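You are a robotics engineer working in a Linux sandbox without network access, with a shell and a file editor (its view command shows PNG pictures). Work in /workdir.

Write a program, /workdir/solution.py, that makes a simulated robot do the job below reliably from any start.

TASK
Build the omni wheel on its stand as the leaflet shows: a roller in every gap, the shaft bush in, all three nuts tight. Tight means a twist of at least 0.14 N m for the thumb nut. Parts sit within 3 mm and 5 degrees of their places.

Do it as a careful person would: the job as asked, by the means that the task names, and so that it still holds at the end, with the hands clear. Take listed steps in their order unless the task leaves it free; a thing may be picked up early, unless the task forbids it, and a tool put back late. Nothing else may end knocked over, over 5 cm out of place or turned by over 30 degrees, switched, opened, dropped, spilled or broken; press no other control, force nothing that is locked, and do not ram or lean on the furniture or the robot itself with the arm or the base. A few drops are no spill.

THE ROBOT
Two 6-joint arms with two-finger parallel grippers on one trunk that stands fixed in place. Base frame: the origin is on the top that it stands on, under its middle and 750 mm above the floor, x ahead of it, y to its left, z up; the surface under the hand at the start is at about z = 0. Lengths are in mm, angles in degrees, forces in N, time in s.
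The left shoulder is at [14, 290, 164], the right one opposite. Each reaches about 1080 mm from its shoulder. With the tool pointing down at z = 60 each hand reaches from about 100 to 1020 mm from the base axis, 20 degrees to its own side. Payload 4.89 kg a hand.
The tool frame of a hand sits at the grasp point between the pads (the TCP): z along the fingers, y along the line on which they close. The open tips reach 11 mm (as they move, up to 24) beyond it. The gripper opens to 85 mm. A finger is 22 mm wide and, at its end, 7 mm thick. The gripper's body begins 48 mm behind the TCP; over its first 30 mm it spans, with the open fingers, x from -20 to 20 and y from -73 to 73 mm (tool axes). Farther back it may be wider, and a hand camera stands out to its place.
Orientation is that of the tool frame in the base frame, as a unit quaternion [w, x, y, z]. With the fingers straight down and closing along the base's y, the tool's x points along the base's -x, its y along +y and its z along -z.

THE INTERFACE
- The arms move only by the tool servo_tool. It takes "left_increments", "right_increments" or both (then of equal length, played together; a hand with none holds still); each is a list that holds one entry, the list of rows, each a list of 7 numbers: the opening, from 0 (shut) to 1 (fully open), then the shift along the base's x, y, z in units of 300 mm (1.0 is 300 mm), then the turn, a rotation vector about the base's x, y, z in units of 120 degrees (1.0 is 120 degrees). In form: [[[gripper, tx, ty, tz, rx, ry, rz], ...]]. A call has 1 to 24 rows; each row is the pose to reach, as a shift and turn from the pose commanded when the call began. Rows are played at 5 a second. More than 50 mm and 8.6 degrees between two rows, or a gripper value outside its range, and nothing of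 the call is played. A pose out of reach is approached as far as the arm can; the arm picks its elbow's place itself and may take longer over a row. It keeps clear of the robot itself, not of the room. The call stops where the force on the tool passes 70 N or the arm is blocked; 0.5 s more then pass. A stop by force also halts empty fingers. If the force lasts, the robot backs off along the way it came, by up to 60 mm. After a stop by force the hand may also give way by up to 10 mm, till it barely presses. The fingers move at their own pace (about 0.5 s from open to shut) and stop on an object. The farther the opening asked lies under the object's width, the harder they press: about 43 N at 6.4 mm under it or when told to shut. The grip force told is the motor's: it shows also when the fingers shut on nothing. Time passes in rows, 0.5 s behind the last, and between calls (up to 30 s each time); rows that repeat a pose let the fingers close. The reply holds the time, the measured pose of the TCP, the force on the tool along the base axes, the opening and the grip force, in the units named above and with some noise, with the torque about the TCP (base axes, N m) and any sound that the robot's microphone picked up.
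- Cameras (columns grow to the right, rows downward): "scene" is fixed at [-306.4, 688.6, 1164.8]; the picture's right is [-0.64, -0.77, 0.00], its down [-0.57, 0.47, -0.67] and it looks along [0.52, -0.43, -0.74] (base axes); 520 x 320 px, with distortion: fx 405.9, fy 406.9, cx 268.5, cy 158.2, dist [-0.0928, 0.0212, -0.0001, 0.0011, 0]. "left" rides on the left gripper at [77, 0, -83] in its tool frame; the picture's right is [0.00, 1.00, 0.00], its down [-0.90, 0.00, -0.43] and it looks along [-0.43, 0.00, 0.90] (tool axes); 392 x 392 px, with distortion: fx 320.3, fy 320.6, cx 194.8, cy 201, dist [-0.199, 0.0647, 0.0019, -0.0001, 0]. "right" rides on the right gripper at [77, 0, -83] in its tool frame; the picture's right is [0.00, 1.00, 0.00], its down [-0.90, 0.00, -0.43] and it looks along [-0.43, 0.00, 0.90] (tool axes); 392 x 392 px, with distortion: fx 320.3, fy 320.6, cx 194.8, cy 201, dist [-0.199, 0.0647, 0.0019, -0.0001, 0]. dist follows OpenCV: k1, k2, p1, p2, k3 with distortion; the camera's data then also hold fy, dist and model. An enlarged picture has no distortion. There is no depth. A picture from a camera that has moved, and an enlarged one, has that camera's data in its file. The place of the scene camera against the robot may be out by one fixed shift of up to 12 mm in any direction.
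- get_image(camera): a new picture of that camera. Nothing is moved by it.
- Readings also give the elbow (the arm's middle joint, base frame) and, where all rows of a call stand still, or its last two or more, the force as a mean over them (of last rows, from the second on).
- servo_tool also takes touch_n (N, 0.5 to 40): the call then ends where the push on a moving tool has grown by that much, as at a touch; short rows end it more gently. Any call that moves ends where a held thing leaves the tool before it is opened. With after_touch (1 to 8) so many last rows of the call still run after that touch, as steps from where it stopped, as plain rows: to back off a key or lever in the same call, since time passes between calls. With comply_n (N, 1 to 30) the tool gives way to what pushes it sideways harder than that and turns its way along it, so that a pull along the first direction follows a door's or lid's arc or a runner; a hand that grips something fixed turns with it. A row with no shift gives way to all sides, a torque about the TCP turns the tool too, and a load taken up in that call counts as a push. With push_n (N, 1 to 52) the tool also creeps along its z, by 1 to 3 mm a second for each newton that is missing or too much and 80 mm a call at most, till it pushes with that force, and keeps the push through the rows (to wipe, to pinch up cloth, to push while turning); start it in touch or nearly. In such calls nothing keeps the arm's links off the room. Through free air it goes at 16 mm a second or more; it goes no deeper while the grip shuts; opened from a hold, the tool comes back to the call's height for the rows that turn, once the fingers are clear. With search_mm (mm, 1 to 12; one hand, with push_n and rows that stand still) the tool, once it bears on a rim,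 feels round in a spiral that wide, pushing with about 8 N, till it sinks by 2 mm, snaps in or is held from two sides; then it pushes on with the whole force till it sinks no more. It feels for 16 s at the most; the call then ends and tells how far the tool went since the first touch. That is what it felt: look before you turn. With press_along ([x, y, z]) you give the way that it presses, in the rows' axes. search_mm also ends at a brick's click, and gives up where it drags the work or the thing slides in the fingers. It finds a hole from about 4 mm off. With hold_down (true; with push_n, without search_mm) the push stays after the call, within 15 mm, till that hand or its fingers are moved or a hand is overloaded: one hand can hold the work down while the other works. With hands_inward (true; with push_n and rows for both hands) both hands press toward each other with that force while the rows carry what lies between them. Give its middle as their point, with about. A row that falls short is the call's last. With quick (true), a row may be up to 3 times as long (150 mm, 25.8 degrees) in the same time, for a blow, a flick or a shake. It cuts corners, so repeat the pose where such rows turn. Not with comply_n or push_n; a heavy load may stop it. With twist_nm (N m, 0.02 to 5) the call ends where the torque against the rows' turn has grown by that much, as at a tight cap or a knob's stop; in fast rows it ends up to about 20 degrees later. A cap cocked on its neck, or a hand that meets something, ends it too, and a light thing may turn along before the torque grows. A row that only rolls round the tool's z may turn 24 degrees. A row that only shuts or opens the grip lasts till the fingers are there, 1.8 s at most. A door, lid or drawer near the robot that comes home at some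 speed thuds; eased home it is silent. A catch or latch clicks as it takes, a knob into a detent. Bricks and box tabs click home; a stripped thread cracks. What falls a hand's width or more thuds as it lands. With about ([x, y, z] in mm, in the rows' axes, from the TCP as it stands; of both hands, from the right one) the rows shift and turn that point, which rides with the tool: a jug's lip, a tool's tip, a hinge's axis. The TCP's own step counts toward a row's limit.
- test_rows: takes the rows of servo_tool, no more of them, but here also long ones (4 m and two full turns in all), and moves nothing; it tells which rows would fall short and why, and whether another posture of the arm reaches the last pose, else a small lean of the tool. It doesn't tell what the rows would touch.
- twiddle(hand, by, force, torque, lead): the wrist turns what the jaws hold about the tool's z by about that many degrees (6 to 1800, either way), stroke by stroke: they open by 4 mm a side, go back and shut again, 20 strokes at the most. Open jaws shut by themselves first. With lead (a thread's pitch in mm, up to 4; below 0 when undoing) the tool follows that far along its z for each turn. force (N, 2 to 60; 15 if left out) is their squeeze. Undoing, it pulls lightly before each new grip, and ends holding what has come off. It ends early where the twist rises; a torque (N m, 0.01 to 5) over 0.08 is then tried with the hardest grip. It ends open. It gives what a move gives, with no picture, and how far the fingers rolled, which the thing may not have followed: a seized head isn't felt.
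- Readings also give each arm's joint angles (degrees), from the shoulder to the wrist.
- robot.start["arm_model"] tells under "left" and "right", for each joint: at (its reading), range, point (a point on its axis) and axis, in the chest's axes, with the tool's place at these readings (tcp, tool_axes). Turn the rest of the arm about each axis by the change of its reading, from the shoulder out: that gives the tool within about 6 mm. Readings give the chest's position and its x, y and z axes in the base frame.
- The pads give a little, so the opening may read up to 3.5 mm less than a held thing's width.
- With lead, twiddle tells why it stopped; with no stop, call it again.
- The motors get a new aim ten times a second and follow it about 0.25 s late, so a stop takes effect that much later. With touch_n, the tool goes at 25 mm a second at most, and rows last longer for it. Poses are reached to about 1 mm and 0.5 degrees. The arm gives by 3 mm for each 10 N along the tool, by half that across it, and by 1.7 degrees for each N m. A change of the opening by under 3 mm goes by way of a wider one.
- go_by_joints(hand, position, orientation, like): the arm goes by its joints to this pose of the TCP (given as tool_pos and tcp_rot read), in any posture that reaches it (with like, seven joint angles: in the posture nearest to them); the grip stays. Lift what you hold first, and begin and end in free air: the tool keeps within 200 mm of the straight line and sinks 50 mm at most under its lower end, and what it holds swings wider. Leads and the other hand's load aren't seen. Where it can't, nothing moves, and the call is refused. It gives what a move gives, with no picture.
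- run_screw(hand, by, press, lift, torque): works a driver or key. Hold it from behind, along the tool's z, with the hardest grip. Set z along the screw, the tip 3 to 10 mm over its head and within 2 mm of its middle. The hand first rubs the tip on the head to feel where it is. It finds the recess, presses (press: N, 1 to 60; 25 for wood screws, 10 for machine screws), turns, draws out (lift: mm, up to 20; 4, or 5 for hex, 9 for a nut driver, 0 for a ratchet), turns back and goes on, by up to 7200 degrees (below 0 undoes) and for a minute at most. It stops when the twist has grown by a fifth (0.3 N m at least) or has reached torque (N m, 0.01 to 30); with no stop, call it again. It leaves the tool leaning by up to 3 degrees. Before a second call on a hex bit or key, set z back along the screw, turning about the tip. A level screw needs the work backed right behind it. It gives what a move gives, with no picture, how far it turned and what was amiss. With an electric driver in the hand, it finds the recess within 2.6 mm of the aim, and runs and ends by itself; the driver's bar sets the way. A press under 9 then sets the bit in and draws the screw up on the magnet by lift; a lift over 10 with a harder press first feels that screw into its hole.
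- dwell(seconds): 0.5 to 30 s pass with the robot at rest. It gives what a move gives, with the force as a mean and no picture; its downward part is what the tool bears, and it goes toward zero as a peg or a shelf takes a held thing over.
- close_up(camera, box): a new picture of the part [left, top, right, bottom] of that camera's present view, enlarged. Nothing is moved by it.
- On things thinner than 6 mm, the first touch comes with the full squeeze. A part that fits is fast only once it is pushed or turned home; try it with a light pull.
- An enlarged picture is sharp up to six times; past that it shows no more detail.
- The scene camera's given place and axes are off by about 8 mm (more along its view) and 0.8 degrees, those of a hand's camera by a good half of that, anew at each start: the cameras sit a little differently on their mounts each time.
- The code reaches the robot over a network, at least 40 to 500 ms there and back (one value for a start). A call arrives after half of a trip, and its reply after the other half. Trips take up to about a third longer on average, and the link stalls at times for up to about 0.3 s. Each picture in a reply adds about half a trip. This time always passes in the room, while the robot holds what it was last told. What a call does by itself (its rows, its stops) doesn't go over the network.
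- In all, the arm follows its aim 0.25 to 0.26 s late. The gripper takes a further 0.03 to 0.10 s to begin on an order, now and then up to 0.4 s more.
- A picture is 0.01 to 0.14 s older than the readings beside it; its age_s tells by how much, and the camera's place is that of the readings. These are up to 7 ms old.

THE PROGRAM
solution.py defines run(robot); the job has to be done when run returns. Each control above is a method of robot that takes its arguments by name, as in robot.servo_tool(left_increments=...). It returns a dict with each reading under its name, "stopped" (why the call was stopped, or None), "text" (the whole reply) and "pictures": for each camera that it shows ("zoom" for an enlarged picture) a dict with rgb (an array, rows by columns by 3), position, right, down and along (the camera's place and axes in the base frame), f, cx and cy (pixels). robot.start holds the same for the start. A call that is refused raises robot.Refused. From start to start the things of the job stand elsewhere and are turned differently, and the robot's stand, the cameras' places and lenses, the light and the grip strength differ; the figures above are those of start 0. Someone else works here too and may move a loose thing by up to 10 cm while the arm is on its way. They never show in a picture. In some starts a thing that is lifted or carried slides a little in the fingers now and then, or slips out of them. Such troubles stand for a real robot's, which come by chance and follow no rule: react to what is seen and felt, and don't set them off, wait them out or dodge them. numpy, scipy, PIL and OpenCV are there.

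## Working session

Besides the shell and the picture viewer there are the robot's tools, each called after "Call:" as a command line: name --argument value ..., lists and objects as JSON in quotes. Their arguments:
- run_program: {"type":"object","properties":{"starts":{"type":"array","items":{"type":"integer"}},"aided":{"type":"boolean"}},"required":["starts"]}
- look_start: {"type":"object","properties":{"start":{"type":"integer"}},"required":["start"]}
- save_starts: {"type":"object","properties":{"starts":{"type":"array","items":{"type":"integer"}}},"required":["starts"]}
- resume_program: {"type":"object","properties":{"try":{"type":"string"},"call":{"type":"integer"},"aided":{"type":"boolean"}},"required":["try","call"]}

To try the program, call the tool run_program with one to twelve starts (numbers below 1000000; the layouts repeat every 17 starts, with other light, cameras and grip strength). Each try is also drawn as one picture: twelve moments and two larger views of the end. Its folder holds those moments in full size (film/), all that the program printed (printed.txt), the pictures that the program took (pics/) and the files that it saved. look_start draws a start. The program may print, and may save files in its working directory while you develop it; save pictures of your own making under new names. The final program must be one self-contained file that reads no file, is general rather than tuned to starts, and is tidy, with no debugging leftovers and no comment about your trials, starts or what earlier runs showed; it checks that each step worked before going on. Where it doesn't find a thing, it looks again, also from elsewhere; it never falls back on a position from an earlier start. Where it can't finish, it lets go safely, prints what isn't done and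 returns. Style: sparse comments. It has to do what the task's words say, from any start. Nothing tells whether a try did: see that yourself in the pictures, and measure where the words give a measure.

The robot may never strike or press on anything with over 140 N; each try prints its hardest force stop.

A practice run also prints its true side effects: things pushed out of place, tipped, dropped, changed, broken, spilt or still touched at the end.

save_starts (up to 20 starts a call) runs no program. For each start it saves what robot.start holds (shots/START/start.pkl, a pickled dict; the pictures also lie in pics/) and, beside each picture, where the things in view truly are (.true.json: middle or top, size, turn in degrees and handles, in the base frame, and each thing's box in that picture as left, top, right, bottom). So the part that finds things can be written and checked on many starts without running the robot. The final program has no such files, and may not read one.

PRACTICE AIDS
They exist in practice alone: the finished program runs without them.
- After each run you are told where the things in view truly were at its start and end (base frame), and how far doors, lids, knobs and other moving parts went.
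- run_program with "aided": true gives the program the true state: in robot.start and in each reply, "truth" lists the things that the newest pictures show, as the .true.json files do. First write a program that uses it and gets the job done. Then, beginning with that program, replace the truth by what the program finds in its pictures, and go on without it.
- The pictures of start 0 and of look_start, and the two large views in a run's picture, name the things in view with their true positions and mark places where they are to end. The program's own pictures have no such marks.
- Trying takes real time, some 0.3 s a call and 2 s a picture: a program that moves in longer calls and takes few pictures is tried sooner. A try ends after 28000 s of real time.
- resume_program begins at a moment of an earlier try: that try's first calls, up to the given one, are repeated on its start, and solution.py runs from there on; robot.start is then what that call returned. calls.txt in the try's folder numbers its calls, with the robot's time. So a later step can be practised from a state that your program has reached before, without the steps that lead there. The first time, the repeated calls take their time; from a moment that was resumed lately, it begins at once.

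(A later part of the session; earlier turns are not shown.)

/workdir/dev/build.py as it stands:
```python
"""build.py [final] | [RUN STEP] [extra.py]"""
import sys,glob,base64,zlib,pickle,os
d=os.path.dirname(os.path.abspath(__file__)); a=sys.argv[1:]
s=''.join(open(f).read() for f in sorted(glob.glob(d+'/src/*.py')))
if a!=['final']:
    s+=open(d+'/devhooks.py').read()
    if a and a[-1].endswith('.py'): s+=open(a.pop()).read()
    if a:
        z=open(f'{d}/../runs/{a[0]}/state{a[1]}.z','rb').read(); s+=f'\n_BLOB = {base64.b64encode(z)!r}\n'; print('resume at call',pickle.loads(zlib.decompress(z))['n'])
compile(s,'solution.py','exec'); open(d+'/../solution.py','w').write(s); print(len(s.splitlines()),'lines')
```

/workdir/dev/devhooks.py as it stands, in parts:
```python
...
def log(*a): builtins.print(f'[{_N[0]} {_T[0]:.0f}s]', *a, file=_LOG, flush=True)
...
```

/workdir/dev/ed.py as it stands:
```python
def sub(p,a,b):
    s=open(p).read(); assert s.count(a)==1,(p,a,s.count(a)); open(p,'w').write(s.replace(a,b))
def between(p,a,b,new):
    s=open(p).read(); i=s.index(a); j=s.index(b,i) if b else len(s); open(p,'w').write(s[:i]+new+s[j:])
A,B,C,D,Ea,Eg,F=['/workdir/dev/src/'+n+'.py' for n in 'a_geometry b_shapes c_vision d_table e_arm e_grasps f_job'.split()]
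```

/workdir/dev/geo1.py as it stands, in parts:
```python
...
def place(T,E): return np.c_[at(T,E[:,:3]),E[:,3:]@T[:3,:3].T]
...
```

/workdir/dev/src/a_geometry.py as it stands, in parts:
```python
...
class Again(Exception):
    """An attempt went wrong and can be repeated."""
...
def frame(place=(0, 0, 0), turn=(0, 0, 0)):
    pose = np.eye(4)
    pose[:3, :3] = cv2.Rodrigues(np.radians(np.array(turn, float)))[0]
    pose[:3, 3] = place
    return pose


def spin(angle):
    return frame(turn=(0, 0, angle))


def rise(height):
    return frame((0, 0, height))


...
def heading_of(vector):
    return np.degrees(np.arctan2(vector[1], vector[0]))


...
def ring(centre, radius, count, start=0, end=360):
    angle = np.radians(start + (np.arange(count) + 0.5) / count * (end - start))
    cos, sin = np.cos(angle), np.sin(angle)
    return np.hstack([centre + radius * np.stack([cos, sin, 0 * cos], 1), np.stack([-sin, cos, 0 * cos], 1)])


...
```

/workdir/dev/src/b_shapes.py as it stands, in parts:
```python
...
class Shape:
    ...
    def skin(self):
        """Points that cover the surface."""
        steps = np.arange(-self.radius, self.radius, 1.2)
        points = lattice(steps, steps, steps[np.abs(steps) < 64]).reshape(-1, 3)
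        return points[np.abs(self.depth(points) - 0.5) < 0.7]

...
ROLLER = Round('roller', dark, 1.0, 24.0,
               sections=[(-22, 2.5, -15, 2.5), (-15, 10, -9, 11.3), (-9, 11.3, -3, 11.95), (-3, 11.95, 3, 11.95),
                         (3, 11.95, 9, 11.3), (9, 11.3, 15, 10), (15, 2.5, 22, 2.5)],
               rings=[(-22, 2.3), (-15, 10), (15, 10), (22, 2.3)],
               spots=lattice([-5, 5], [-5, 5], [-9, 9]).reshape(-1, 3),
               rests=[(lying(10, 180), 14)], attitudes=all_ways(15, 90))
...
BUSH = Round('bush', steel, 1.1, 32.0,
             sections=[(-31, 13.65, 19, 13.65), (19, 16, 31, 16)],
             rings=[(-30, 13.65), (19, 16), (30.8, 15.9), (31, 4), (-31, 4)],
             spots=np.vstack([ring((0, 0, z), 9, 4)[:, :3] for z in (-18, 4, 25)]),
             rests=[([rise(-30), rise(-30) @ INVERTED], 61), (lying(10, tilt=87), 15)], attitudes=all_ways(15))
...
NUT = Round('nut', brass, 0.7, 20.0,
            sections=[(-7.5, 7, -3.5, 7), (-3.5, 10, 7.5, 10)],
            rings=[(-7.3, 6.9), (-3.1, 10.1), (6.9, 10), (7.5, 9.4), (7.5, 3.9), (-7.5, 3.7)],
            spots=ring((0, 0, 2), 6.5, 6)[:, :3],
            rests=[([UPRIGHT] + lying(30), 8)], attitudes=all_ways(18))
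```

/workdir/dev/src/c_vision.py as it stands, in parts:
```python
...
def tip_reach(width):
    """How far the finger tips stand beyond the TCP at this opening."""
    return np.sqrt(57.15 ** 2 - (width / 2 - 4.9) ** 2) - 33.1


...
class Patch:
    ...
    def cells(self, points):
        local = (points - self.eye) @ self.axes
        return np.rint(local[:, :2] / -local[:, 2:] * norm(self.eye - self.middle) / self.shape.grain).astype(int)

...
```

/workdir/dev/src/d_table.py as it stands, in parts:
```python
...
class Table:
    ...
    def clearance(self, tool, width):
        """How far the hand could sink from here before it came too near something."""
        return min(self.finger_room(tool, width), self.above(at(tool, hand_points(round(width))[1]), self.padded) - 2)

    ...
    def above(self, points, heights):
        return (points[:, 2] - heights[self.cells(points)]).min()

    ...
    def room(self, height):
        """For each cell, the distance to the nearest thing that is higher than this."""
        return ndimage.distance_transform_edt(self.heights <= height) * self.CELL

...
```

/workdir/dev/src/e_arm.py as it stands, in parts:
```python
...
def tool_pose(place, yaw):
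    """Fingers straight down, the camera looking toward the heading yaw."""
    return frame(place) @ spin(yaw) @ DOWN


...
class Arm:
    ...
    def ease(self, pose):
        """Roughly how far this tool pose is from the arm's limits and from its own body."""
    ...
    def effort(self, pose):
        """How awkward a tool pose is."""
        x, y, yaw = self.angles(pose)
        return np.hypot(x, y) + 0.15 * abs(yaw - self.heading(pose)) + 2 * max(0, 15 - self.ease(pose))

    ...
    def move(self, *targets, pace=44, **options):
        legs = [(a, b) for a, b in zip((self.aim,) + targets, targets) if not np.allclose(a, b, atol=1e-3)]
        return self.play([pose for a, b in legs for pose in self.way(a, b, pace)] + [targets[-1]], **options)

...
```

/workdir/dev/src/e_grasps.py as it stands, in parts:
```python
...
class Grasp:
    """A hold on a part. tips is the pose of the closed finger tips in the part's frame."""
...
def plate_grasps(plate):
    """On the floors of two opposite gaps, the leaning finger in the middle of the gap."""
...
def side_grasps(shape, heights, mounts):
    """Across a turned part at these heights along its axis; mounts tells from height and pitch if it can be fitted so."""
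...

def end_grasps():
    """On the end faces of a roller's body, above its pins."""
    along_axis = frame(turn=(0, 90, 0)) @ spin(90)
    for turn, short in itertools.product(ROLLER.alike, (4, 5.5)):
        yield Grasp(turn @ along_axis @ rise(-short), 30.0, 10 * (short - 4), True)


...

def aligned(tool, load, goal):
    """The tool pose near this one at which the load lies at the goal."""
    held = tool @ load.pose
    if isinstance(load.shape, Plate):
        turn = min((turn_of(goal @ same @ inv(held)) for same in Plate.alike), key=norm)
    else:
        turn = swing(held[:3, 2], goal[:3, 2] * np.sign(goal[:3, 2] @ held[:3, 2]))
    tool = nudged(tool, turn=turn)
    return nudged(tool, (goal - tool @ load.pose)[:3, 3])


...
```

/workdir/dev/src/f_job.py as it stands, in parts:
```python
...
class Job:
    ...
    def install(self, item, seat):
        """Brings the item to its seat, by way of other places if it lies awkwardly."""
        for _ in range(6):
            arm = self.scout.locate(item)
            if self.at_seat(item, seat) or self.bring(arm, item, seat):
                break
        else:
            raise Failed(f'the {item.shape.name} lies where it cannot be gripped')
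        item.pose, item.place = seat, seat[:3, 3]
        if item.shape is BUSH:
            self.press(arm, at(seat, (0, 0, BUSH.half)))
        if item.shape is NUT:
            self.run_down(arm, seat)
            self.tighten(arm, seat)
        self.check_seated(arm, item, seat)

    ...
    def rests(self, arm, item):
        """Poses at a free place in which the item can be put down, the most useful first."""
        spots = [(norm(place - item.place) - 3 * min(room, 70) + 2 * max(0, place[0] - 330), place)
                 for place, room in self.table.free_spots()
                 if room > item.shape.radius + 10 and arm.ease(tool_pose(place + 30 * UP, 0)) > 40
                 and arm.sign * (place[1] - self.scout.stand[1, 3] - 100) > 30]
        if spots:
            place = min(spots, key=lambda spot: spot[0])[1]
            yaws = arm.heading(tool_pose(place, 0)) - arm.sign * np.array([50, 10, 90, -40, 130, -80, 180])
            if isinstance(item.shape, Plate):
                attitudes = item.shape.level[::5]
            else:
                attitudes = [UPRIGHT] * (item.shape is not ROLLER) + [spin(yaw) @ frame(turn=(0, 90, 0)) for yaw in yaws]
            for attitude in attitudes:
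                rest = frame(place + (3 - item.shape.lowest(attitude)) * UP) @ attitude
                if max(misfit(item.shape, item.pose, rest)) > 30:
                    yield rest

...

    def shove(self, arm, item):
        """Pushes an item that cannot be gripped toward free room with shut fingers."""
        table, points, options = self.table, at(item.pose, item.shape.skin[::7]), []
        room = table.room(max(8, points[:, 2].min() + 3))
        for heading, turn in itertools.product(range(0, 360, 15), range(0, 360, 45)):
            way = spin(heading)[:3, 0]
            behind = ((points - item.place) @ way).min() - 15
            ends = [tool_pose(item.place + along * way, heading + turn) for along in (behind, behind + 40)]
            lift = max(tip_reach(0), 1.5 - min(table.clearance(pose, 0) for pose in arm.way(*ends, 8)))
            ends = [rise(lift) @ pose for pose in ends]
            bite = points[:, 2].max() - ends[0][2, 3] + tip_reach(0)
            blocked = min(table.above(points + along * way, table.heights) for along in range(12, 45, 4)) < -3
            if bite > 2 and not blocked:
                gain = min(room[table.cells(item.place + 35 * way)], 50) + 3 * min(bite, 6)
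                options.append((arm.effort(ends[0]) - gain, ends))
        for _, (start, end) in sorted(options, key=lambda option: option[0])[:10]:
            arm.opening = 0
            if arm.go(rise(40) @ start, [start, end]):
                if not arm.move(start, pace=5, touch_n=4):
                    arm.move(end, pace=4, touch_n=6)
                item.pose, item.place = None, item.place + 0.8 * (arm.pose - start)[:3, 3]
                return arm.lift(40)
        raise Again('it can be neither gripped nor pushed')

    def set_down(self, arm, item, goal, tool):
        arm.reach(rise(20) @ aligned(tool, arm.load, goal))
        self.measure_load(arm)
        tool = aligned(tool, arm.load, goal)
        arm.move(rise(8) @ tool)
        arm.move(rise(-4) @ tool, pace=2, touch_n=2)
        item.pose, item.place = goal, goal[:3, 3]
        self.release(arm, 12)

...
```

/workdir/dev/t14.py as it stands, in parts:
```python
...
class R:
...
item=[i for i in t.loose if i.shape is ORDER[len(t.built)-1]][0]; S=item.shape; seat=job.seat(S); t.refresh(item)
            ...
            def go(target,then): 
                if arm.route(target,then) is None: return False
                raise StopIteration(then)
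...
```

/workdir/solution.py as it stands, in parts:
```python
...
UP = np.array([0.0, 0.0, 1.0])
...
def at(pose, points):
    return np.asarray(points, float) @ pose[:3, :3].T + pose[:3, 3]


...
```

```bash
cd /workdir/dev; python3 - <<'EOF'
from ed import *
between(Eg,"def end_grasps","def aligned",'''def end_grasps(width, depths, mounts=False):
    """On the end faces of a turned part, the tips at these depths beyond its axis."""
    along_axis = frame(turn=(0, 90, 0)) @ spin(90)
    for roll, (rank, depth) in itertools.product(ROLLER.alike, enumerate(depths)):
        yield Grasp(roll @ along_axis @ rise(depth), width, 15 * (rank + (not mounts)), mounts)


@functools.cache
def grasps(shape):
    if shape is ROLLER:
        return [*end_grasps(30, (-4, -5.5), True), *side_grasps(shape, (0,), lambda height, pitch: False)]
    if shape is BUSH:
        return [*end_grasps(62, (5,)), *side_grasps(shape, (22, 0, -15), lambda height, pitch: height > 19 >= pitch / 2)]
    if shape is NUT:
        return [*end_grasps(15, (6, 0)), *side_grasps(shape, (-1, 1.5), lambda height, pitch: pitch == 0)]
    return list(plate_grasps(shape))


'''.replace("height > 19 >= pitch / 2","height > 19 and pitch < 35"))
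between(F,"    def shove(","    def set_down",'''    def shove(self, arm, item):
        """Pushes an item that cannot be gripped toward free room with shut fingers."""
        table, points, options = self.table, at(item.pose, item.shape.skin[::7]), []
        low, high = table.room(points[:, 2].min() + 4), table.room(60)
        leans = np.vstack([np.zeros(3), ring((0, 0, 0), 25, 6)[:, :3]])
        for way in ring((0, 0, 0), 1, 24, -7.5, 352.5)[:, :3]:
            if min(table.above(points + along * way, table.heights) for along in range(14, 45, 4)) < -3:
                continue
            behind, goal = ((points - item.place) @ way).min() - 15, table.cells(item.place + 35 * way)
            for turn, lean in itertools.product(range(0, 360, 90), leans):
                tool = frame(item.place, lean) @ tool_pose(tip_reach(0) * UP, heading_of(way) + turn)
                path = [frame((behind + along) * way) @ tool for along in range(0, 41, 8)]
                lift = max(0, 1 - min(table.clearance(pose, 0) for pose in path + [path[0] @ rise(-40)]))
                bite = points[:, 2].max() - item.place[2] - lift
                if bite > 2 and min(arm.ease(path[0]), arm.ease(path[-1])) > -10:
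                    gain = min(low[goal], 40) + 0.5 * min(high[goal], 110) + 3 * min(bite, 6)
                    options.append((arm.effort(path[-1]) - gain, rise(lift) @ path[0], rise(lift) @ path[-1]))
        for _, start, end in sorted(options, key=lambda option: option[0])[:20]:
            arm.opening = 0
            if arm.go(start @ rise(-40), [start, end]):
                if not arm.move(start, pace=5, touch_n=4):
                    arm.move(end, pace=4, touch_n=6)
                item.pose, item.place = None, item.place + 0.8 * (arm.pose - start)[:3, 3]
                arm.move(arm.aim @ rise(-40))
                return
        raise Again('it can be neither gripped nor pushed')

''')
sub(F,"np.array([50, 10, 90, -40, 130, -80, 180])","np.array([20, 60, -20, 100, -60, 140, -120])")
sub(F,"        for _ in range(6):\n            arm = self.scout.locate","        for _ in range(9):\n            arm = self.scout.locate")
EOF
(python3 t14.py 20 60 > /tmp/a.txt & python3 t14.py 12 60 1 > /tmp/c.txt; wait);  grep -E 'shove|NONE|\) 90.*\) 0' /tmp/[ac].txt; grep -vc seat /tmp/a.txt
```

```text
/tmp/a.txt:[535.  23.   9.] 90 -164 shove(105,z7) 90(15,15,c0) 0(45,45,c5) seat(0,0,c3) 1s
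/tmp/a.txt:[ 402. -307.   17.] 90 116 shove(90,z17) shove(-90,z17) shove(90,z17) shove(-90,z17) shove(90,z17) 2s
/tmp/a.txt:[517.  27.   9.] 90 -10 90(15,21,c6) 90(0,0,c0) 0(45,45,c5) seat(0,0,c3) 1s
/tmp/a.txt:[ 486. -153.   17.] 90 -161 shove(90,z17) 90(0,0,c0) 0(45,45,c5) seat(0,0,c3) 1s
/tmp/a.txt:[277. -55.  19.] 180 -90 shove(150,z17) 90(45,45,c16) 0(45,45,c5) seat(0,0,c3) 1s
/tmp/a.txt:[ 449. -425.   17.] 90 -119 shove(-90,z17) 0(45,45,c5) seat(0,0,c3) 1s
/tmp/c.txt:[334. -81.  20.] 90 135 shove(-15,z18) 90(15,0,c0) seat(0,0,c0) 1s
/tmp/c.txt:[ 177. -331.   11.] 90 -34 shove(105,z9) 90(15,0,c0) seat(0,0,c0) 1s
/tmp/c.txt:[ 235. -349.   19.] 90 24 shove(-120,z17) 90(33,30,c7) seat(30,0,c0) 1s
1
```

```bash
cd /workdir/dev; python3 build.py; cat > sum.sh <<'EOF'
cd /workdir/runs; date; for d in $1_*; do echo "$d $(tail -1 $d/log.txt) $(grep -c REST $d/log.txt) rests $(grep -c SHOVE $d/log.txt) shoves $(grep -c '  spot' $d/log.txt) spots"; done
EOF
```

```text
1688 lines
```

Call:
run_program --starts '[35,37,38,39,40,41,42,45,47,48,49,50]'

```text
start 35: the program ran to its end; ended at 1258 s after 919 calls; force stops 0; side effects: none; picture: runs/019_start35/film.png
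truly, at the start (base frame, mm): roller carrier middle [239.0, 355.0, 16.0], turned 2.0 degrees; rubber roller middle [450.0, -200.0, 22.0], turned -90.0 degrees; rubber roller middle [450.0, -252.0, 22.0], turned -90.0 degrees; rubber roller middle [450.0, -304.0, 22.0], turned -90.0 degrees; rubber roller middle [450.0, -356.0, 22.0], turned -90.0 degrees; rubber roller middle [450.0, -408.0, 22.0], turned -90.0 degrees; rubber roller middle [450.0, -460.0, 22.0], turned -90.0 degrees; carrier cover middle [420.0, 388.0, 13.0], turned -73.0 degrees; roller carrier middle [209.0, 157.0, 16.0], turned -84.0 degrees; rubber roller middle [365.0, -200.0, 22.0], turned -90.0 degrees; rubber roller middle [365.0, -252.0, 22.0], turned -90.0 degrees; rubber roller middle [365.0, -304.0, 22.0], turned -90.0 degrees; rubber roller middle [365.0, -356.0, 22.0], turned -90.0 degrees; rubber roller middle [365.0, -408.0, 22.0], turned -90.0 degrees; rubber roller middle [365.0, -460.0, 22.0], turned -90.0 degrees; carrier cover middle [443.0, 166.0, 13.0], turned -16.0 degrees
truly, at the end (base frame, mm): roller carrier middle [331.0, -50.0, 42.0], turned 30.0 degrees; carrier cover middle [331.0, -50.0, 55.0], turned -90.0 degrees; roller carrier middle [330.0, -50.0, 68.0], turned -90.0 degrees; rubber roller middle [355.0, -7.0, 72.0], turned -120.0 degrees; rubber roller middle [380.0, -50.0, 73.0], turned 180.0 degrees; rubber roller middle [305.0, -93.0, 73.0], turned 60.0 degrees; rubber roller middle [306.0, -7.0, 73.0], turned 119.0 degrees; rubber roller middle [280.0, -50.0, 73.0], turned -1.0 degrees; rubber roller middle [354.0, -94.0, 73.0], turned 119.0 degrees; carrier cover middle [330.0, -50.0, 81.0], turned -90.0 degrees; shaft bush middle [330.0, -50.0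, 67.0], turned 82.0 degrees; thumb nut middle [316.0, -26.0, 93.0], turned -143.0 degrees; thumb nut middle [280.0, -221.0, 18.0], turned -54.0 degrees; thumb nut middle [358.0, -50.0, 93.0], turned -47.0 degrees; drink bottle cap middle [631.0, -514.0, 228.0], turned -65.0 degrees; wheel parts board middle [360.0, -330.0, 12.0], turned -90.0 degrees
Not finished: the nut lies where it cannot be gripped. Still to do: nut.

start 37: the program ran to its end; ended at 1205 s after 814 calls; force stops 0; side effects: none; picture: runs/019_start37/film.png
truly, at the start (base frame, mm): rubber roller middle [432.0, -206.0, 22.0], turned -88.0 degrees; rubber roller middle [435.0, -258.0, 22.0], turned -88.0 degrees; rubber roller middle [437.0, -310.0, 22.0], turned -88.0 degrees; rubber roller middle [439.0, -361.0, 22.0], turned -88.0 degrees; rubber roller middle [441.0, -413.0, 22.0], turned -88.0 degrees; rubber roller middle [444.0, -465.0, 22.0], turned -88.0 degrees; carrier cover middle [416.0, 418.0, 11.0], turned 178.0 degrees; rubber roller middle [347.0, -209.0, 22.0], turned -88.0 degrees; rubber roller middle [350.0, -261.0, 22.0], turned -88.0 degrees; rubber roller middle [352.0, -313.0, 22.0], turned -88.0 degrees; rubber roller middle [354.0, -365.0, 22.0], turned -88.0 degrees; rubber roller middle [356.0, -417.0, 22.0], turned -88.0 degrees; rubber roller middle [359.0, -469.0, 22.0], turned -88.0 degrees; carrier cover middle [442.0, 166.0, 13.0], turned -57.0 degrees; shaft bush middle [243.0, -203.0, 39.0], turned -19.0 degrees; thumb nut middle [500.0, -458.0, 16.0], turned 162.0 degrees
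truly, at the end (base frame, mm): roller carrier middle [330.0, -50.0, 42.0], turned -90.0 degrees; rubber roller middle [286.0, -75.0, 47.0], turned -150.0 degrees; rubber roller middle [305.0, -7.0, 73.0], turned -60.0 degrees; rubber roller middle [330.0, -100.0, 47.0], turned 90.0 degrees; rubber roller middle [354.0, -7.0, 73.0], turned 60.0 degrees; carrier cover middle [330.0, -50.0, 55.0], turned 150.0 degrees; roller carrier middle [330.0, -50.0, 68.0], turned -90.0 degrees; rubber roller middle [280.0, -49.0, 73.0], turned -179.0 degrees; rubber roller middle [379.0, -50.0, 72.0], turned 180.0 degrees; rubber roller middle [354.0, -93.0, 73.0], turned 120.0 degrees; rubber roller middle [304.0, -93.0, 73.0], turned 61.0 degrees; carrier cover middle [330.0, -50.0, 81.0], turned -90.0 degrees; shaft bush middle [330.0, -50.0, 67.0], turned -7.0 degrees; thumb nut middle [316.0, -26.0, 93.0], turned -159.0 degrees; thumb nut middle [358.0, -50.0, 93.0], turned 30.0 degrees; thumb nut middle [316.0, -75.0, 93.0], turned 37.0 degrees
The wheel is built.

start 38: the program ran to its end; ended at 1404 s after 857 calls; force stops 0; side effects: none; picture: runs/019_start38/film.png
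truly, at the start (base frame, mm): roller carrier middle [228.0, 332.0, 16.0], turned 161.0 degrees; rubber roller middle [453.0, -194.0, 22.0], turned -93.0 degrees; rubber roller middle [450.0, -246.0, 22.0], turned -93.0 degrees; rubber roller middle [447.0, -298.0, 22.0], turned -93.0 degrees; rubber roller middle [444.0, -350.0, 22.0], turned -93.0 degrees; rubber roller middle [441.0, -402.0, 22.0], turned -93.0 degrees; rubber roller middle [438.0, -454.0, 22.0], turned -93.0 degrees; carrier cover middle [440.0, 308.0, 13.0], turned -98.0 degrees; roller carrier middle [234.0, 152.0, 16.0], turned -88.0 degrees; rubber roller middle [362.0, -293.0, 22.0], turned -93.0 degrees; rubber roller middle [359.0, -345.0, 22.0], turned -93.0 degrees; rubber roller middle [356.0, -397.0, 22.0], turned -93.0 degrees; rubber roller middle [353.0, -449.0, 22.0], turned -93.0 degrees; carrier cover middle [440.0, 152.0, 13.0], turned -58.0 degrees; shaft bush middle [437.0, -522.0, 31.0], turned 51.0 degrees; thumb nut middle [501.0, -267.0, 16.0], turned 178.0 degrees
truly, at the end (base frame, mm): roller carrier middle [329.0, -50.0, 42.0], turned 149.0 degrees; rubber roller middle [286.0, -75.0, 47.0], turned -150.0 degrees; rubber roller middle [329.0, -100.0, 47.0], turned -91.0 degrees; carrier cover middle [329.0, -50.0, 55.0], turned -90.0 degrees; roller carrier middle [329.0, -50.0, 68.0], turned -90.0 degrees; rubber roller middle [279.0, -50.0, 73.0], turned 180.0 degrees; rubber roller middle [354.0, -7.0, 73.0], turned -120.0 degrees; rubber roller middle [354.0, -93.0, 73.0], turned -61.0 degrees; rubber roller middle [304.0, -93.0, 73.0], turned 60.0 degrees; rubber roller middle [305.0, -7.0, 73.0], turned 120.0 degrees; carrier cover middle [329.0, -50.0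, 81.0], turned -90.0 degrees; shaft bush middle [329.0, -50.0, 67.0], turned 110.0 degrees; thumb nut middle [316.0, -74.0, 93.0], turned -179.0 degrees; drink bottle cap middle [631.0, -514.0, 228.0], turned -65.0 degrees; wheel parts board middle [355.0, -319.0, 12.0], turned -93.0 degrees; wheel parts board middle [360.0, 230.0, 4.0], turned -90.0 degrees
white cover: it has been moved; trying again
The wheel is built.

start 39: the program ran to its end; ended at 1269 s after 891 calls; force stops 0; side effects: none; picture: runs/019_start39/film.png
truly, at the start (base frame, mm): roller carrier middle [264.0, 429.0, 16.0], turned -97.0 degrees; rubber roller middle [450.0, -150.0, 22.0], turned -90.0 degrees; rubber roller middle [450.0, -202.0, 22.0], turned -90.0 degrees; rubber roller middle [450.0, -254.0, 22.0], turned -90.0 degrees; rubber roller middle [450.0, -306.0, 22.0], turned -90.0 degrees; rubber roller middle [450.0, -358.0, 22.0], turned -90.0 degrees; rubber roller middle [450.0, -410.0, 22.0], turned -90.0 degrees; carrier cover middle [435.0, 379.0, 13.0], turned -97.0 degrees; roller carrier middle [205.0, 202.0, 16.0], turned -32.0 degrees; rubber roller middle [365.0, -150.0, 22.0], turned -90.0 degrees; rubber roller middle [365.0, -202.0, 22.0], turned -90.0 degrees; rubber roller middle [365.0, -254.0, 22.0], turned -90.0 degrees; rubber roller middle [365.0, -306.0, 22.0], turned -90.0 degrees; rubber roller middle [365.0, -358.0, 22.0], turned -90.0 degrees; rubber roller middle [365.0, -410.0, 22.0], turned -90.0 degrees; carrier cover middle [437.0, 223.0, 13.0], turned -57.0 degrees
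truly, at the end (base frame, mm): roller carrier middle [329.0, 0.0, 42.0], turned -90.0 degrees; rubber roller middle [279.0, 1.0, 73.0], turned 179.0 degrees; rubber roller middle [285.0, -25.0, 47.0], turned 30.0 degrees; rubber roller middle [354.0, -44.0, 73.0], turned 120.0 degrees; rubber roller middle [305.0, 43.0, 73.0], turned 120.0 degrees; carrier cover middle [330.0, 0.0, 55.0], turned 150.0 degrees; roller carrier middle [329.0, 0.0, 68.0], turned -90.0 degrees; rubber roller middle [304.0, -43.0, 73.0], turned -120.0 degrees; rubber roller middle [354.0, 43.0, 73.0], turned 60.0 degrees; rubber roller middle [329.0, -50.0, 47.0], turned 90.0 degrees; carrier cover middle [329.0, 0.0, 81.0], turned -90.0 degrees; shaft bush middle [329.0, 0.0, 67.0], turned 41.0 degrees; thumb nut middle [316.0, -25.0, 93.0], turned -56.0 degrees; drink bottle cap middle [631.0, -464.0, 228.0], turned -65.0 degrees; wheel parts board middle [356.0, 300.0, 4.0], turned -89.0 degrees; wheel parts board middle [360.0, -280.0, 12.0], turned -90.0 degrees
nut: it slipped out; trying again
The wheel is built.

start 40: the program ran to its end; ended at 1375 s after 1048 calls; force stops 0; side effects: none; picture: runs/019_start40/film.png
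truly, at the start (base frame, mm): roller carrier middle [210.0, 334.0, 15.0], turned -107.0 degrees; rubber roller middle [455.0, -219.0, 22.0], turned -95.0 degrees; rubber roller middle [451.0, -271.0, 22.0], turned -95.0 degrees; rubber roller middle [446.0, -323.0, 22.0], turned -95.0 degrees; rubber roller middle [442.0, -375.0, 22.0], turned -95.0 degrees; rubber roller middle [438.0, -427.0, 22.0], turned -95.0 degrees; rubber roller middle [433.0, -479.0, 22.0], turned -95.0 degrees; carrier cover middle [431.0, 344.0, 13.0], turned 152.0 degrees; roller carrier middle [297.0, 167.0, 16.0], turned -107.0 degrees; rubber roller middle [370.0, -212.0, 22.0], turned -95.0 degrees; rubber roller middle [366.0, -264.0, 22.0], turned -95.0 degrees; rubber roller middle [362.0, -316.0, 22.0], turned -95.0 degrees; rubber roller middle [357.0, -368.0, 22.0], turned -95.0 degrees; rubber roller middle [353.0, -420.0, 22.0], turned -95.0 degrees; rubber roller middle [348.0, -471.0, 22.0], turned -95.0 degrees; carrier cover middle [446.0, 126.0, 13.0], turned -86.0 degrees
truly, at the end (base frame, mm): roller carrier middle [330.0, -50.0, 42.0], turned -90.0 degrees; rubber roller middle [379.0, -49.0, 73.0], turned -180.0 degrees; rubber roller middle [280.0, -50.0, 73.0], turned 0.0 degrees; rubber roller middle [373.0, -25.0, 47.0], turned 29.0 degrees; rubber roller middle [330.0, 0.0, 47.0], turned 90.0 degrees; carrier cover middle [330.0, -50.0, 55.0], turned 150.0 degrees; roller carrier middle [329.0, -50.0, 68.0], turned -90.0 degrees; rubber roller middle [354.0, -7.0, 73.0], turned -120.0 degrees; rubber roller middle [304.0, -7.0, 73.0], turned -60.0 degrees; rubber roller middle [354.0, -93.0, 73.0], turned 120.0 degrees; rubber roller middle [304.0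, -93.0, 73.0], turned 60.0 degrees; rubber roller middle [286.0, -25.0, 47.0], turned -30.0 degrees; carrier cover middle [329.0, -50.0, 81.0], turned -90.0 degrees; shaft bush middle [330.0, -50.0, 67.0], turned -70.0 degrees; thumb nut middle [230.0, -368.0, 16.0], turned 128.0 degrees; thumb nut middle [428.0, -41.0, 8.0], turned -131.0 degrees
roller: it does not go in; trying again
white cover: it is not seated; trying again
nut: it has been moved; trying again
nut: the arm was held up; trying again
nut: it can be neither gripped nor pushed; trying again
nut: it can be neither gripped nor pushed; trying again
nut: it can be neither gripped nor pushed; trying again
nut: it can be neither gripped nor pushed; trying again
nut: it can be neither gripped nor pushed; trying again
nut: it can be neither gripped nor pushed; trying again
nut: it can be neither gripped nor pushed; trying again
nut: it can be neither gripped nor pushed; trying again
Not finished: the nut could not be fitted. Still to do: nut, nut, nut.

start 41: the program ran to its end; ended at 1702 s after 1065 calls; force stops 0; side effects: none; picture: runs/019_start41/film.png
truly, at the start (base frame, mm): roller carrier middle [228.0, 440.0, 16.0], turned 129.0 degrees; rubber roller middle [451.0, -92.0, 22.0], turned -91.0 degrees; rubber roller middle [450.0, -144.0, 22.0], turned -91.0 degrees; rubber roller middle [449.0, -196.0, 22.0], turned -91.0 degrees; rubber roller middle [447.0, -248.0, 22.0], turned -91.0 degrees; rubber roller middle [446.0, -300.0, 22.0], turned -91.0 degrees; rubber roller middle [445.0, -352.0, 22.0], turned -91.0 degrees; carrier cover middle [410.0, 492.0, 13.0], turned 174.0 degrees; roller carrier middle [237.0, 206.0, 16.0], turned -5.0 degrees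; rubber roller middle [366.0, -90.0, 22.0], turned -91.0 degrees; rubber roller middle [365.0, -142.0, 22.0], turned -91.0 degrees; rubber roller middle [364.0, -194.0, 22.0], turned -91.0 degrees; rubber roller middle [362.0, -246.0, 22.0], turned -91.0 degrees; rubber roller middle [361.0, -298.0, 22.0], turned -91.0 degrees; rubber roller middle [360.0, -350.0, 22.0], turned -91.0 degrees; carrier cover middle [417.0, 272.0, 13.0], turned -55.0 degrees
truly, at the end (base frame, mm): roller carrier middle [330.0, 50.0, 42.0], turned 150.0 degrees; rubber roller middle [305.0, 6.0, 73.0], turned -120.0 degrees; rubber roller middle [286.0, 25.0, 47.0], turned -150.0 degrees; rubber roller middle [286.0, 75.0, 47.0], turned 150.0 degrees; rubber roller middle [329.0, 0.0, 47.0], turned -90.0 degrees; rubber roller middle [280.0, 50.0, 73.0], turned 0.0 degrees; carrier cover middle [330.0, 50.0, 55.0], turned 150.0 degrees; roller carrier middle [330.0, 49.0, 68.0], turned 30.0 degrees; rubber roller middle [306.0, 93.0, 73.0], turned -60.0 degrees; rubber roller middle [379.0, 49.0, 73.0], turned 180.0 degrees; rubber roller middle [355.0, 6.0, 73.0], turned -60.0 degrees; rubber roller middle [355.0, 92.0, 73.0], turned 60.0 degrees; rubber roller middle [330.0, 100.0, 47.0], turned 89.0 degrees; carrier cover middle [330.0, 49.0, 81.0], turned -90.0 degrees; shaft bush middle [330.0, 50.0, 67.0], turned 53.0 degrees; thumb nut middle [316.0, 74.0, 93.0], turned 42.0 degrees
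roller: it slipped out; trying again
roller: it slipped out; trying again
grey cover: it slipped out; trying again
roller: it slipped out; trying again
bush: it slipped out; trying again
The wheel is built.

start 42: the program ran to its end; ended at 1278 s after 865 calls; force stops 0; side effects: none; picture: runs/019_start42/film.png
truly, at the start (base frame, mm): rubber roller middle [444.0, -107.0, 22.0], turned -91.0 degrees; rubber roller middle [444.0, -159.0, 22.0], turned -91.0 degrees; rubber roller middle [443.0, -211.0, 22.0], turned -91.0 degrees; rubber roller middle [442.0, -263.0, 22.0], turned -91.0 degrees; rubber roller middle [442.0, -315.0, 22.0], turned -91.0 degrees; rubber roller middle [441.0, -367.0, 22.0], turned -91.0 degrees; carrier cover middle [416.0, 424.0, 13.0], turned -93.0 degrees; roller carrier middle [256.0, 249.0, 16.0], turned 11.0 degrees; rubber roller middle [359.0, -106.0, 22.0], turned -91.0 degrees; rubber roller middle [359.0, -158.0, 22.0], turned -91.0 degrees; rubber roller middle [358.0, -210.0, 22.0], turned -91.0 degrees; rubber roller middle [357.0, -262.0, 22.0], turned -91.0 degrees; rubber roller middle [357.0, -314.0, 22.0], turned -91.0 degrees; rubber roller middle [356.0, -366.0, 22.0], turned -91.0 degrees; carrier cover middle [425.0, 248.0, 13.0], turned 76.0 degrees; shaft bush middle [499.0, -248.0, 39.0], turned 113.0 degrees
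truly, at the end (base frame, mm): roller carrier middle [330.0, 50.0, 42.0], turned 150.0 degrees; rubber roller middle [305.0, 93.0, 73.0], turned -60.0 degrees; rubber roller middle [287.0, 25.0, 47.0], turned 30.0 degrees; rubber roller middle [355.0, 93.0, 73.0], turned 59.0 degrees; rubber roller middle [380.0, 49.0, 73.0], turned 0.0 degrees; carrier cover middle [330.0, 50.0, 55.0], turned 150.0 degrees; roller carrier middle [330.0, 49.0, 68.0], turned 29.0 degrees; rubber roller middle [280.0, 50.0, 73.0], turned 179.0 degrees; rubber roller middle [330.0, 0.0, 47.0], turned -91.0 degrees; rubber roller middle [305.0, 7.0, 73.0], turned -120.0 degrees; rubber roller middle [355.0, 6.0, 72.0], turned 120.0 degrees; carrier cover middle [330.0, 50.0, 81.0], turned 29.0 degrees; shaft bush middle [330.0, 50.0, 67.0], turned 160.0 degrees; thumb nut middle [316.0, 26.0, 93.0], turned 52.0 degrees; thumb nut middle [358.0, 50.0, 93.0], turned -111.0 degrees; thumb nut middle [316.0, 74.0, 93.0], turned -52.0 degrees
The wheel is built.

start 45: the program ran to its end; ended at 1412 s after 1306 calls; force stops 0; side effects: none; picture: runs/019_start45/film.png
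truly, at the start (base frame, mm): roller carrier middle [278.0, 364.0, 16.0], turned -2.0 degrees; rubber roller middle [436.0, -218.0, 22.0], turned -88.0 degrees; rubber roller middle [437.0, -270.0, 22.0], turned -88.0 degrees; rubber roller middle [439.0, -322.0, 22.0], turned -88.0 degrees; rubber roller middle [440.0, -374.0, 22.0], turned -88.0 degrees; rubber roller middle [442.0, -426.0, 22.0], turned -88.0 degrees; rubber roller middle [444.0, -478.0, 22.0], turned -88.0 degrees; carrier cover middle [444.0, 299.0, 13.0], turned -100.0 degrees; roller carrier middle [208.0, 219.0, 16.0], turned 101.0 degrees; rubber roller middle [351.0, -220.0, 22.0], turned -88.0 degrees; rubber roller middle [352.0, -272.0, 22.0], turned -88.0 degrees; rubber roller middle [354.0, -324.0, 22.0], turned -88.0 degrees; rubber roller middle [356.0, -376.0, 22.0], turned -88.0 degrees; rubber roller middle [357.0, -428.0, 22.0], turned -88.0 degrees; rubber roller middle [359.0, -480.0, 22.0], turned -88.0 degrees; carrier cover middle [439.0, 143.0, 13.0], turned -60.0 degrees
truly, at the end (base frame, mm): roller carrier middle [330.0, -49.0, 42.0], turned -90.0 degrees; rubber roller middle [355.0, -92.0, 73.0], turned 121.0 degrees; carrier cover middle [330.0, -49.0, 55.0], turned -90.0 degrees; roller carrier middle [330.0, -49.0, 68.0], turned 30.0 degrees; rubber roller middle [305.0, -92.0, 73.0], turned -120.0 degrees; rubber roller middle [280.0, -49.0, 73.0], turned 0.0 degrees; rubber roller middle [305.0, -6.0, 73.0], turned 120.0 degrees; carrier cover middle [330.0, -49.0, 81.0], turned -90.0 degrees; shaft bush middle [329.0, -49.0, 67.0], turned 170.0 degrees; thumb nut middle [316.0, -25.0, 93.0], turned -162.0 degrees; thumb nut middle [288.0, -388.0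, 16.0], turned -62.0 degrees; drink bottle cap middle [631.0, -514.0, 228.0], turned -65.0 degrees; wheel parts board middle [350.0, -351.0, 12.0], turned -88.0 degrees; wheel parts board middle [361.0, 224.0, 4.0], turned -92.0 degrees; wheel leaflet middle [635.0, 320.0, 133.0], turned -90.0 degrees; drink bottle middle [631.0, -514.0, 118.0], turned -65.0 degrees
nut: the fingers missed it; trying again
nut: the fingers missed it; trying again
nut: the fingers missed it; trying again
nut: the fingers missed it; trying again
nut: the fingers missed it; trying again
nut: the fingers missed it; trying again
nut: the fingers missed it; trying again
nut: the fingers missed it; trying again
nut: the fingers missed it; trying again
nut: the fingers missed it; trying again
Not finished: the nut could not be fitted. Still to do: nut.

start 47: the program ran to its end; ended at 1588 s after 839 calls; force stops 0; side effects: none; picture: runs/019_start47/film.png
truly, at the start (base frame, mm): roller carrier middle [251.0, 309.0, 16.0], turned 48.0 degrees; rubber roller middle [450.0, -150.0, 22.0], turned -90.0 degrees; rubber roller middle [450.0, -202.0, 22.0], turned -90.0 degrees; rubber roller middle [450.0, -254.0, 22.0], turned -90.0 degrees; rubber roller middle [450.0, -306.0, 22.0], turned -90.0 degrees; rubber roller middle [450.0, -358.0, 22.0], turned -90.0 degrees; rubber roller middle [450.0, -410.0, 22.0], turned -90.0 degrees; carrier cover middle [431.0, 357.0, 13.0], turned -77.0 degrees; roller carrier middle [248.0, 149.0, 16.0], turned -96.0 degrees; rubber roller middle [365.0, -150.0, 22.0], turned -90.0 degrees; rubber roller middle [365.0, -202.0, 22.0], turned -90.0 degrees; rubber roller middle [365.0, -254.0, 22.0], turned -90.0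 degrees; rubber roller middle [365.0, -306.0, 22.0], turned -90.0 degrees; rubber roller middle [365.0, -358.0, 22.0], turned -90.0 degrees; rubber roller middle [365.0, -410.0, 22.0], turned -90.0 degrees; carrier cover middle [431.0, 183.0, 13.0], turned -62.0 degrees
truly, at the end (base frame, mm): roller carrier middle [329.0, -1.0, 42.0], turned 30.0 degrees; rubber roller middle [285.0, -25.0, 47.0], turned -150.0 degrees; rubber roller middle [329.0, -51.0, 47.0], turned -90.0 degrees; carrier cover middle [329.0, -1.0, 55.0], turned -90.0 degrees; roller carrier middle [329.0, -1.0, 68.0], turned -90.0 degrees; rubber roller middle [304.0, -45.0, 73.0], turned -120.0 degrees; rubber roller middle [304.0, 42.0, 72.0], turned -60.0 degrees; rubber roller middle [286.0, 25.0, 47.0], turned 150.0 degrees; rubber roller middle [355.0, -44.0, 73.0], turned 120.0 degrees; rubber roller middle [329.0, 49.0, 47.0], turned 90.0 degrees; carrier cover middle [329.0, -1.0, 81.0], turned -90.0 degrees; shaft bush middle [329.0, -1.0, 67.0], turned 58.0 degrees; thumb nut middle [315.0, -25.0, 93.0], turned -95.0 degrees; drink bottle cap middle [631.0, -464.0, 228.0], turned -65.0 degrees; wheel parts board middle [360.0, -280.0, 12.0], turned -90.0 degrees; wheel parts board middle [357.0, 267.0, 4.0], turned -94.0 degrees
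The wheel is built.

start 48: the program ran to its end; ended at 1248 s after 970 calls; force stops 0; side effects: none; picture: runs/019_start48/film.png
truly, at the start (base frame, mm): roller carrier middle [278.0, 401.0, 14.0], turned 90.0 degrees; rubber roller middle [450.0, -200.0, 22.0], turned -90.0 degrees; rubber roller middle [450.0, -252.0, 22.0], turned -90.0 degrees; rubber roller middle [450.0, -304.0, 22.0], turned -90.0 degrees; rubber roller middle [450.0, -356.0, 22.0], turned -90.0 degrees; rubber roller middle [450.0, -408.0, 22.0], turned -90.0 degrees; rubber roller middle [450.0, -460.0, 22.0], turned -90.0 degrees; carrier cover middle [433.0, 386.0, 13.0], turned -122.0 degrees; roller carrier middle [233.0, 190.0, 16.0], turned 112.0 degrees; rubber roller middle [365.0, -200.0, 22.0], turned -90.0 degrees; rubber roller middle [365.0, -252.0, 22.0], turned -90.0 degrees; rubber roller middle [365.0, -304.0, 22.0], turned -90.0 degrees; rubber roller middle [365.0, -356.0, 22.0], turned -90.0 degrees; rubber roller middle [365.0, -408.0, 22.0], turned -90.0 degrees; rubber roller middle [365.0, -460.0, 22.0], turned -90.0 degrees; carrier cover middle [441.0, 149.0, 13.0], turned -59.0 degrees
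truly, at the end (base frame, mm): roller carrier middle [329.0, -50.0, 42.0], turned 30.0 degrees; carrier cover middle [329.0, -50.0, 55.0], turned 150.0 degrees; roller carrier middle [330.0, -50.0, 68.0], turned 150.0 degrees; rubber roller middle [304.0, -93.0, 73.0], turned -120.0 degrees; rubber roller middle [354.0, -93.0, 73.0], turned 120.0 degrees; carrier cover middle [330.0, -50.0, 81.0], turned -90.0 degrees; shaft bush middle [329.0, -50.0, 67.0], turned -162.0 degrees; thumb nut middle [279.0, -221.0, 18.0], turned -54.0 degrees; thumb nut middle [358.0, -50.0, 93.0], turned 122.0 degrees; drink bottle cap middle [631.0, -514.0, 228.0], turned -65.0 degrees; wheel parts board middle [360.0, -330.0, 12.0], turned -90.0 degrees; wheel parts board middle [362.0, 228.0, 4.0], turned -91.0 degrees; wheel leaflet middle [635.0, 320.0, 133.0], turned -90.0 degrees; drink bottle middle [631.0, -514.0, 118.0], turned -65.0 degrees; block middle [635.0, -375.0, 38.0], turned -83.0 degrees; cardboard flap middle [621.0, -243.0, 64.0], turned to -0.0 degrees (shut 0.0, open 150.0)
truly, parts that move: cardboard flap turns from 0 (shut) to 150 (open) degrees: -0 at the start, -0 to -0 on the way, -0 at the end
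grey cover: it slipped out; trying again
Not finished: the nut lies where it cannot be gripped. Still to do: nut.

start 49: the program ran to its end; ended at 1417 s after 875 calls; force stops 0; side effects: none; picture: runs/019_start49/film.png
truly, at the start (base frame, mm): roller carrier middle [241.0, 385.0, 16.0], turned 121.0 degrees; rubber roller middle [450.0, -200.0, 22.0], turned -90.0 degrees; rubber roller middle [450.0, -252.0, 22.0], turned -90.0 degrees; rubber roller middle [450.0, -304.0, 22.0], turned -90.0 degrees; rubber roller middle [450.0, -356.0, 22.0], turned -90.0 degrees; rubber roller middle [450.0, -408.0, 22.0], turned -90.0 degrees; rubber roller middle [450.0, -460.0, 22.0], turned -90.0 degrees; carrier cover middle [431.0, 340.0, 13.0], turned -94.0 degrees; roller carrier middle [211.0, 165.0, 16.0], turned -161.0 degrees; rubber roller middle [365.0, -200.0, 22.0], turned -90.0 degrees; rubber roller middle [365.0, -252.0, 22.0], turned -90.0 degrees; rubber roller middle [365.0, -304.0, 22.0], turned -90.0 degrees; rubber roller middle [365.0, -356.0, 22.0], turned -90.0 degrees; rubber roller middle [365.0, -408.0, 22.0], turned -90.0 degrees; rubber roller middle [365.0, -460.0, 22.0], turned -90.0 degrees; carrier cover middle [442.0, 184.0, 13.0], turned -54.0 degrees
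truly, at the end (base frame, mm): roller carrier middle [329.0, -51.0, 42.0], turned 151.0 degrees; rubber roller middle [378.0, -51.0, 73.0], turned -179.0 degrees; rubber roller middle [353.0, -94.0, 72.0], turned 121.0 degrees; rubber roller middle [287.0, -76.0, 47.0], turned 31.0 degrees; carrier cover middle [329.0, -51.0, 55.0], turned -89.0 degrees; roller carrier middle [328.0, -51.0, 68.0], turned 151.0 degrees; rubber roller middle [353.0, -8.0, 73.0], turned -119.0 degrees; rubber roller middle [330.0, -101.0, 47.0], turned -89.0 degrees; rubber roller middle [304.0, -8.0, 73.0], turned 121.0 degrees; rubber roller middle [304.0, -94.0, 72.0], turned 61.0 degrees; rubber roller middle [279.0, -51.0, 72.0], turned 1.0 degrees; rubber roller middle [328.0, -1.0, 47.0], turned 92.0 degrees; carrier cover middle [328.0, -51.0, 81.0], turned -89.0 degrees; shaft bush middle [329.0, -51.0, 67.0], turned 63.0 degrees; thumb nut middle [357.0, -50.0, 93.0], turned -55.0 degrees; thumb nut middle [315.0, -27.0, 93.0], turned 148.0 degrees
roller: it slipped out; trying again
The wheel is built.

start 50: the program ran to its end; ended at 1774 s after 1004 calls; force stops 0; side effects: none; picture: runs/019_start50/film.png
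truly, at the start (base frame, mm): roller carrier middle [279.0, 441.0, 15.0], turned -32.0 degrees; rubber roller middle [450.0, -150.0, 22.0], turned -90.0 degrees; rubber roller middle [450.0, -202.0, 22.0], turned -90.0 degrees; rubber roller middle [450.0, -254.0, 22.0], turned -90.0 degrees; rubber roller middle [450.0, -306.0, 22.0], turned -90.0 degrees; rubber roller middle [450.0, -358.0, 22.0], turned -90.0 degrees; rubber roller middle [450.0, -410.0, 22.0], turned -90.0 degrees; carrier cover middle [440.0, 358.0, 13.0], turned -98.0 degrees; roller carrier middle [220.0, 170.0, 16.0], turned 124.0 degrees; rubber roller middle [365.0, -150.0, 22.0], turned -90.0 degrees; rubber roller middle [365.0, -202.0, 22.0], turned -90.0 degrees; rubber roller middle [365.0, -254.0, 22.0], turned -90.0 degrees; rubber roller middle [365.0, -306.0, 22.0], turned -90.0 degrees; rubber roller middle [365.0, -358.0, 22.0], turned -90.0 degrees; rubber roller middle [365.0, -410.0, 22.0], turned -90.0 degrees; carrier cover middle [440.0, 202.0, 13.0], turned -58.0 degrees
truly, at the end (base frame, mm): roller carrier middle [327.0, 0.0, 42.0], turned -90.0 degrees; rubber roller middle [284.0, -25.0, 47.0], turned 29.0 degrees; carrier cover middle [327.0, 0.0, 55.0], turned 150.0 degrees; roller carrier middle [328.0, -1.0, 68.0], turned 150.0 degrees; rubber roller middle [327.0, -50.0, 47.0], turned -90.0 degrees; rubber roller middle [278.0, 0.0, 73.0], turned -180.0 degrees; rubber roller middle [353.0, -44.0, 73.0], turned 120.0 degrees; rubber roller middle [302.0, -43.0, 73.0], turned 60.0 degrees; carrier cover middle [328.0, -1.0, 81.0], turned -90.0 degrees; shaft bush middle [327.0, 0.0, 67.0], turned 93.0 degrees; thumb nut middle [314.0, -24.0, 93.0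], turned 94.0 degrees; drink bottle cap middle [631.0, -464.0, 228.0], turned -65.0 degrees; wheel parts board middle [360.0, -280.0, 12.0], turned -90.0 degrees; wheel parts board middle [360.0, 280.0, 4.0], turned -90.0 degrees; drink bottle middle [631.0, -464.0, 118.0], turned -65.0 degrees; wheel leaflet middle [635.0, 370.0, 133.0], turned -90.0 degrees
nut: it does not get tight; trying again
The wheel is built.
```

```bash
sh /workdir/dev/sum.sh 019
```

```text
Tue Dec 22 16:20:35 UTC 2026
019_start35 [919 1258s] END real 1536 9 rests 0 shoves 0 spots
019_start37 [814 1205s] END real 1547 0 rests 0 shoves 0 spots
019_start38 [857 1404s] END real 1649 0 rests 0 shoves 1 spots
019_start39 [891 1269s] END real 1584 4 rests 0 shoves 0 spots
019_start40 [1048 1375s] END real 1309 0 rests 8 shoves 3 spots
019_start41 [1065 1702s] END real 1994 1 rests 0 shoves 1 spots
019_start42 [865 1278s] END real 1601 2 rests 0 shoves 0 spots
019_start45 [1306 1412s] END real 1554 0 rests 4 shoves 0 spots
019_start47 [839 1588s] END real 1755 1 rests 0 shoves 0 spots
019_start48 [970 1248s] END real 1457 10 rests 0 shoves 0 spots
019_start49 [875 1417s] END real 1628 2 rests 0 shoves 0 spots
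019_start50 [1004 1773s] END real 2256 0 rests 0 shoves 0 spots
```

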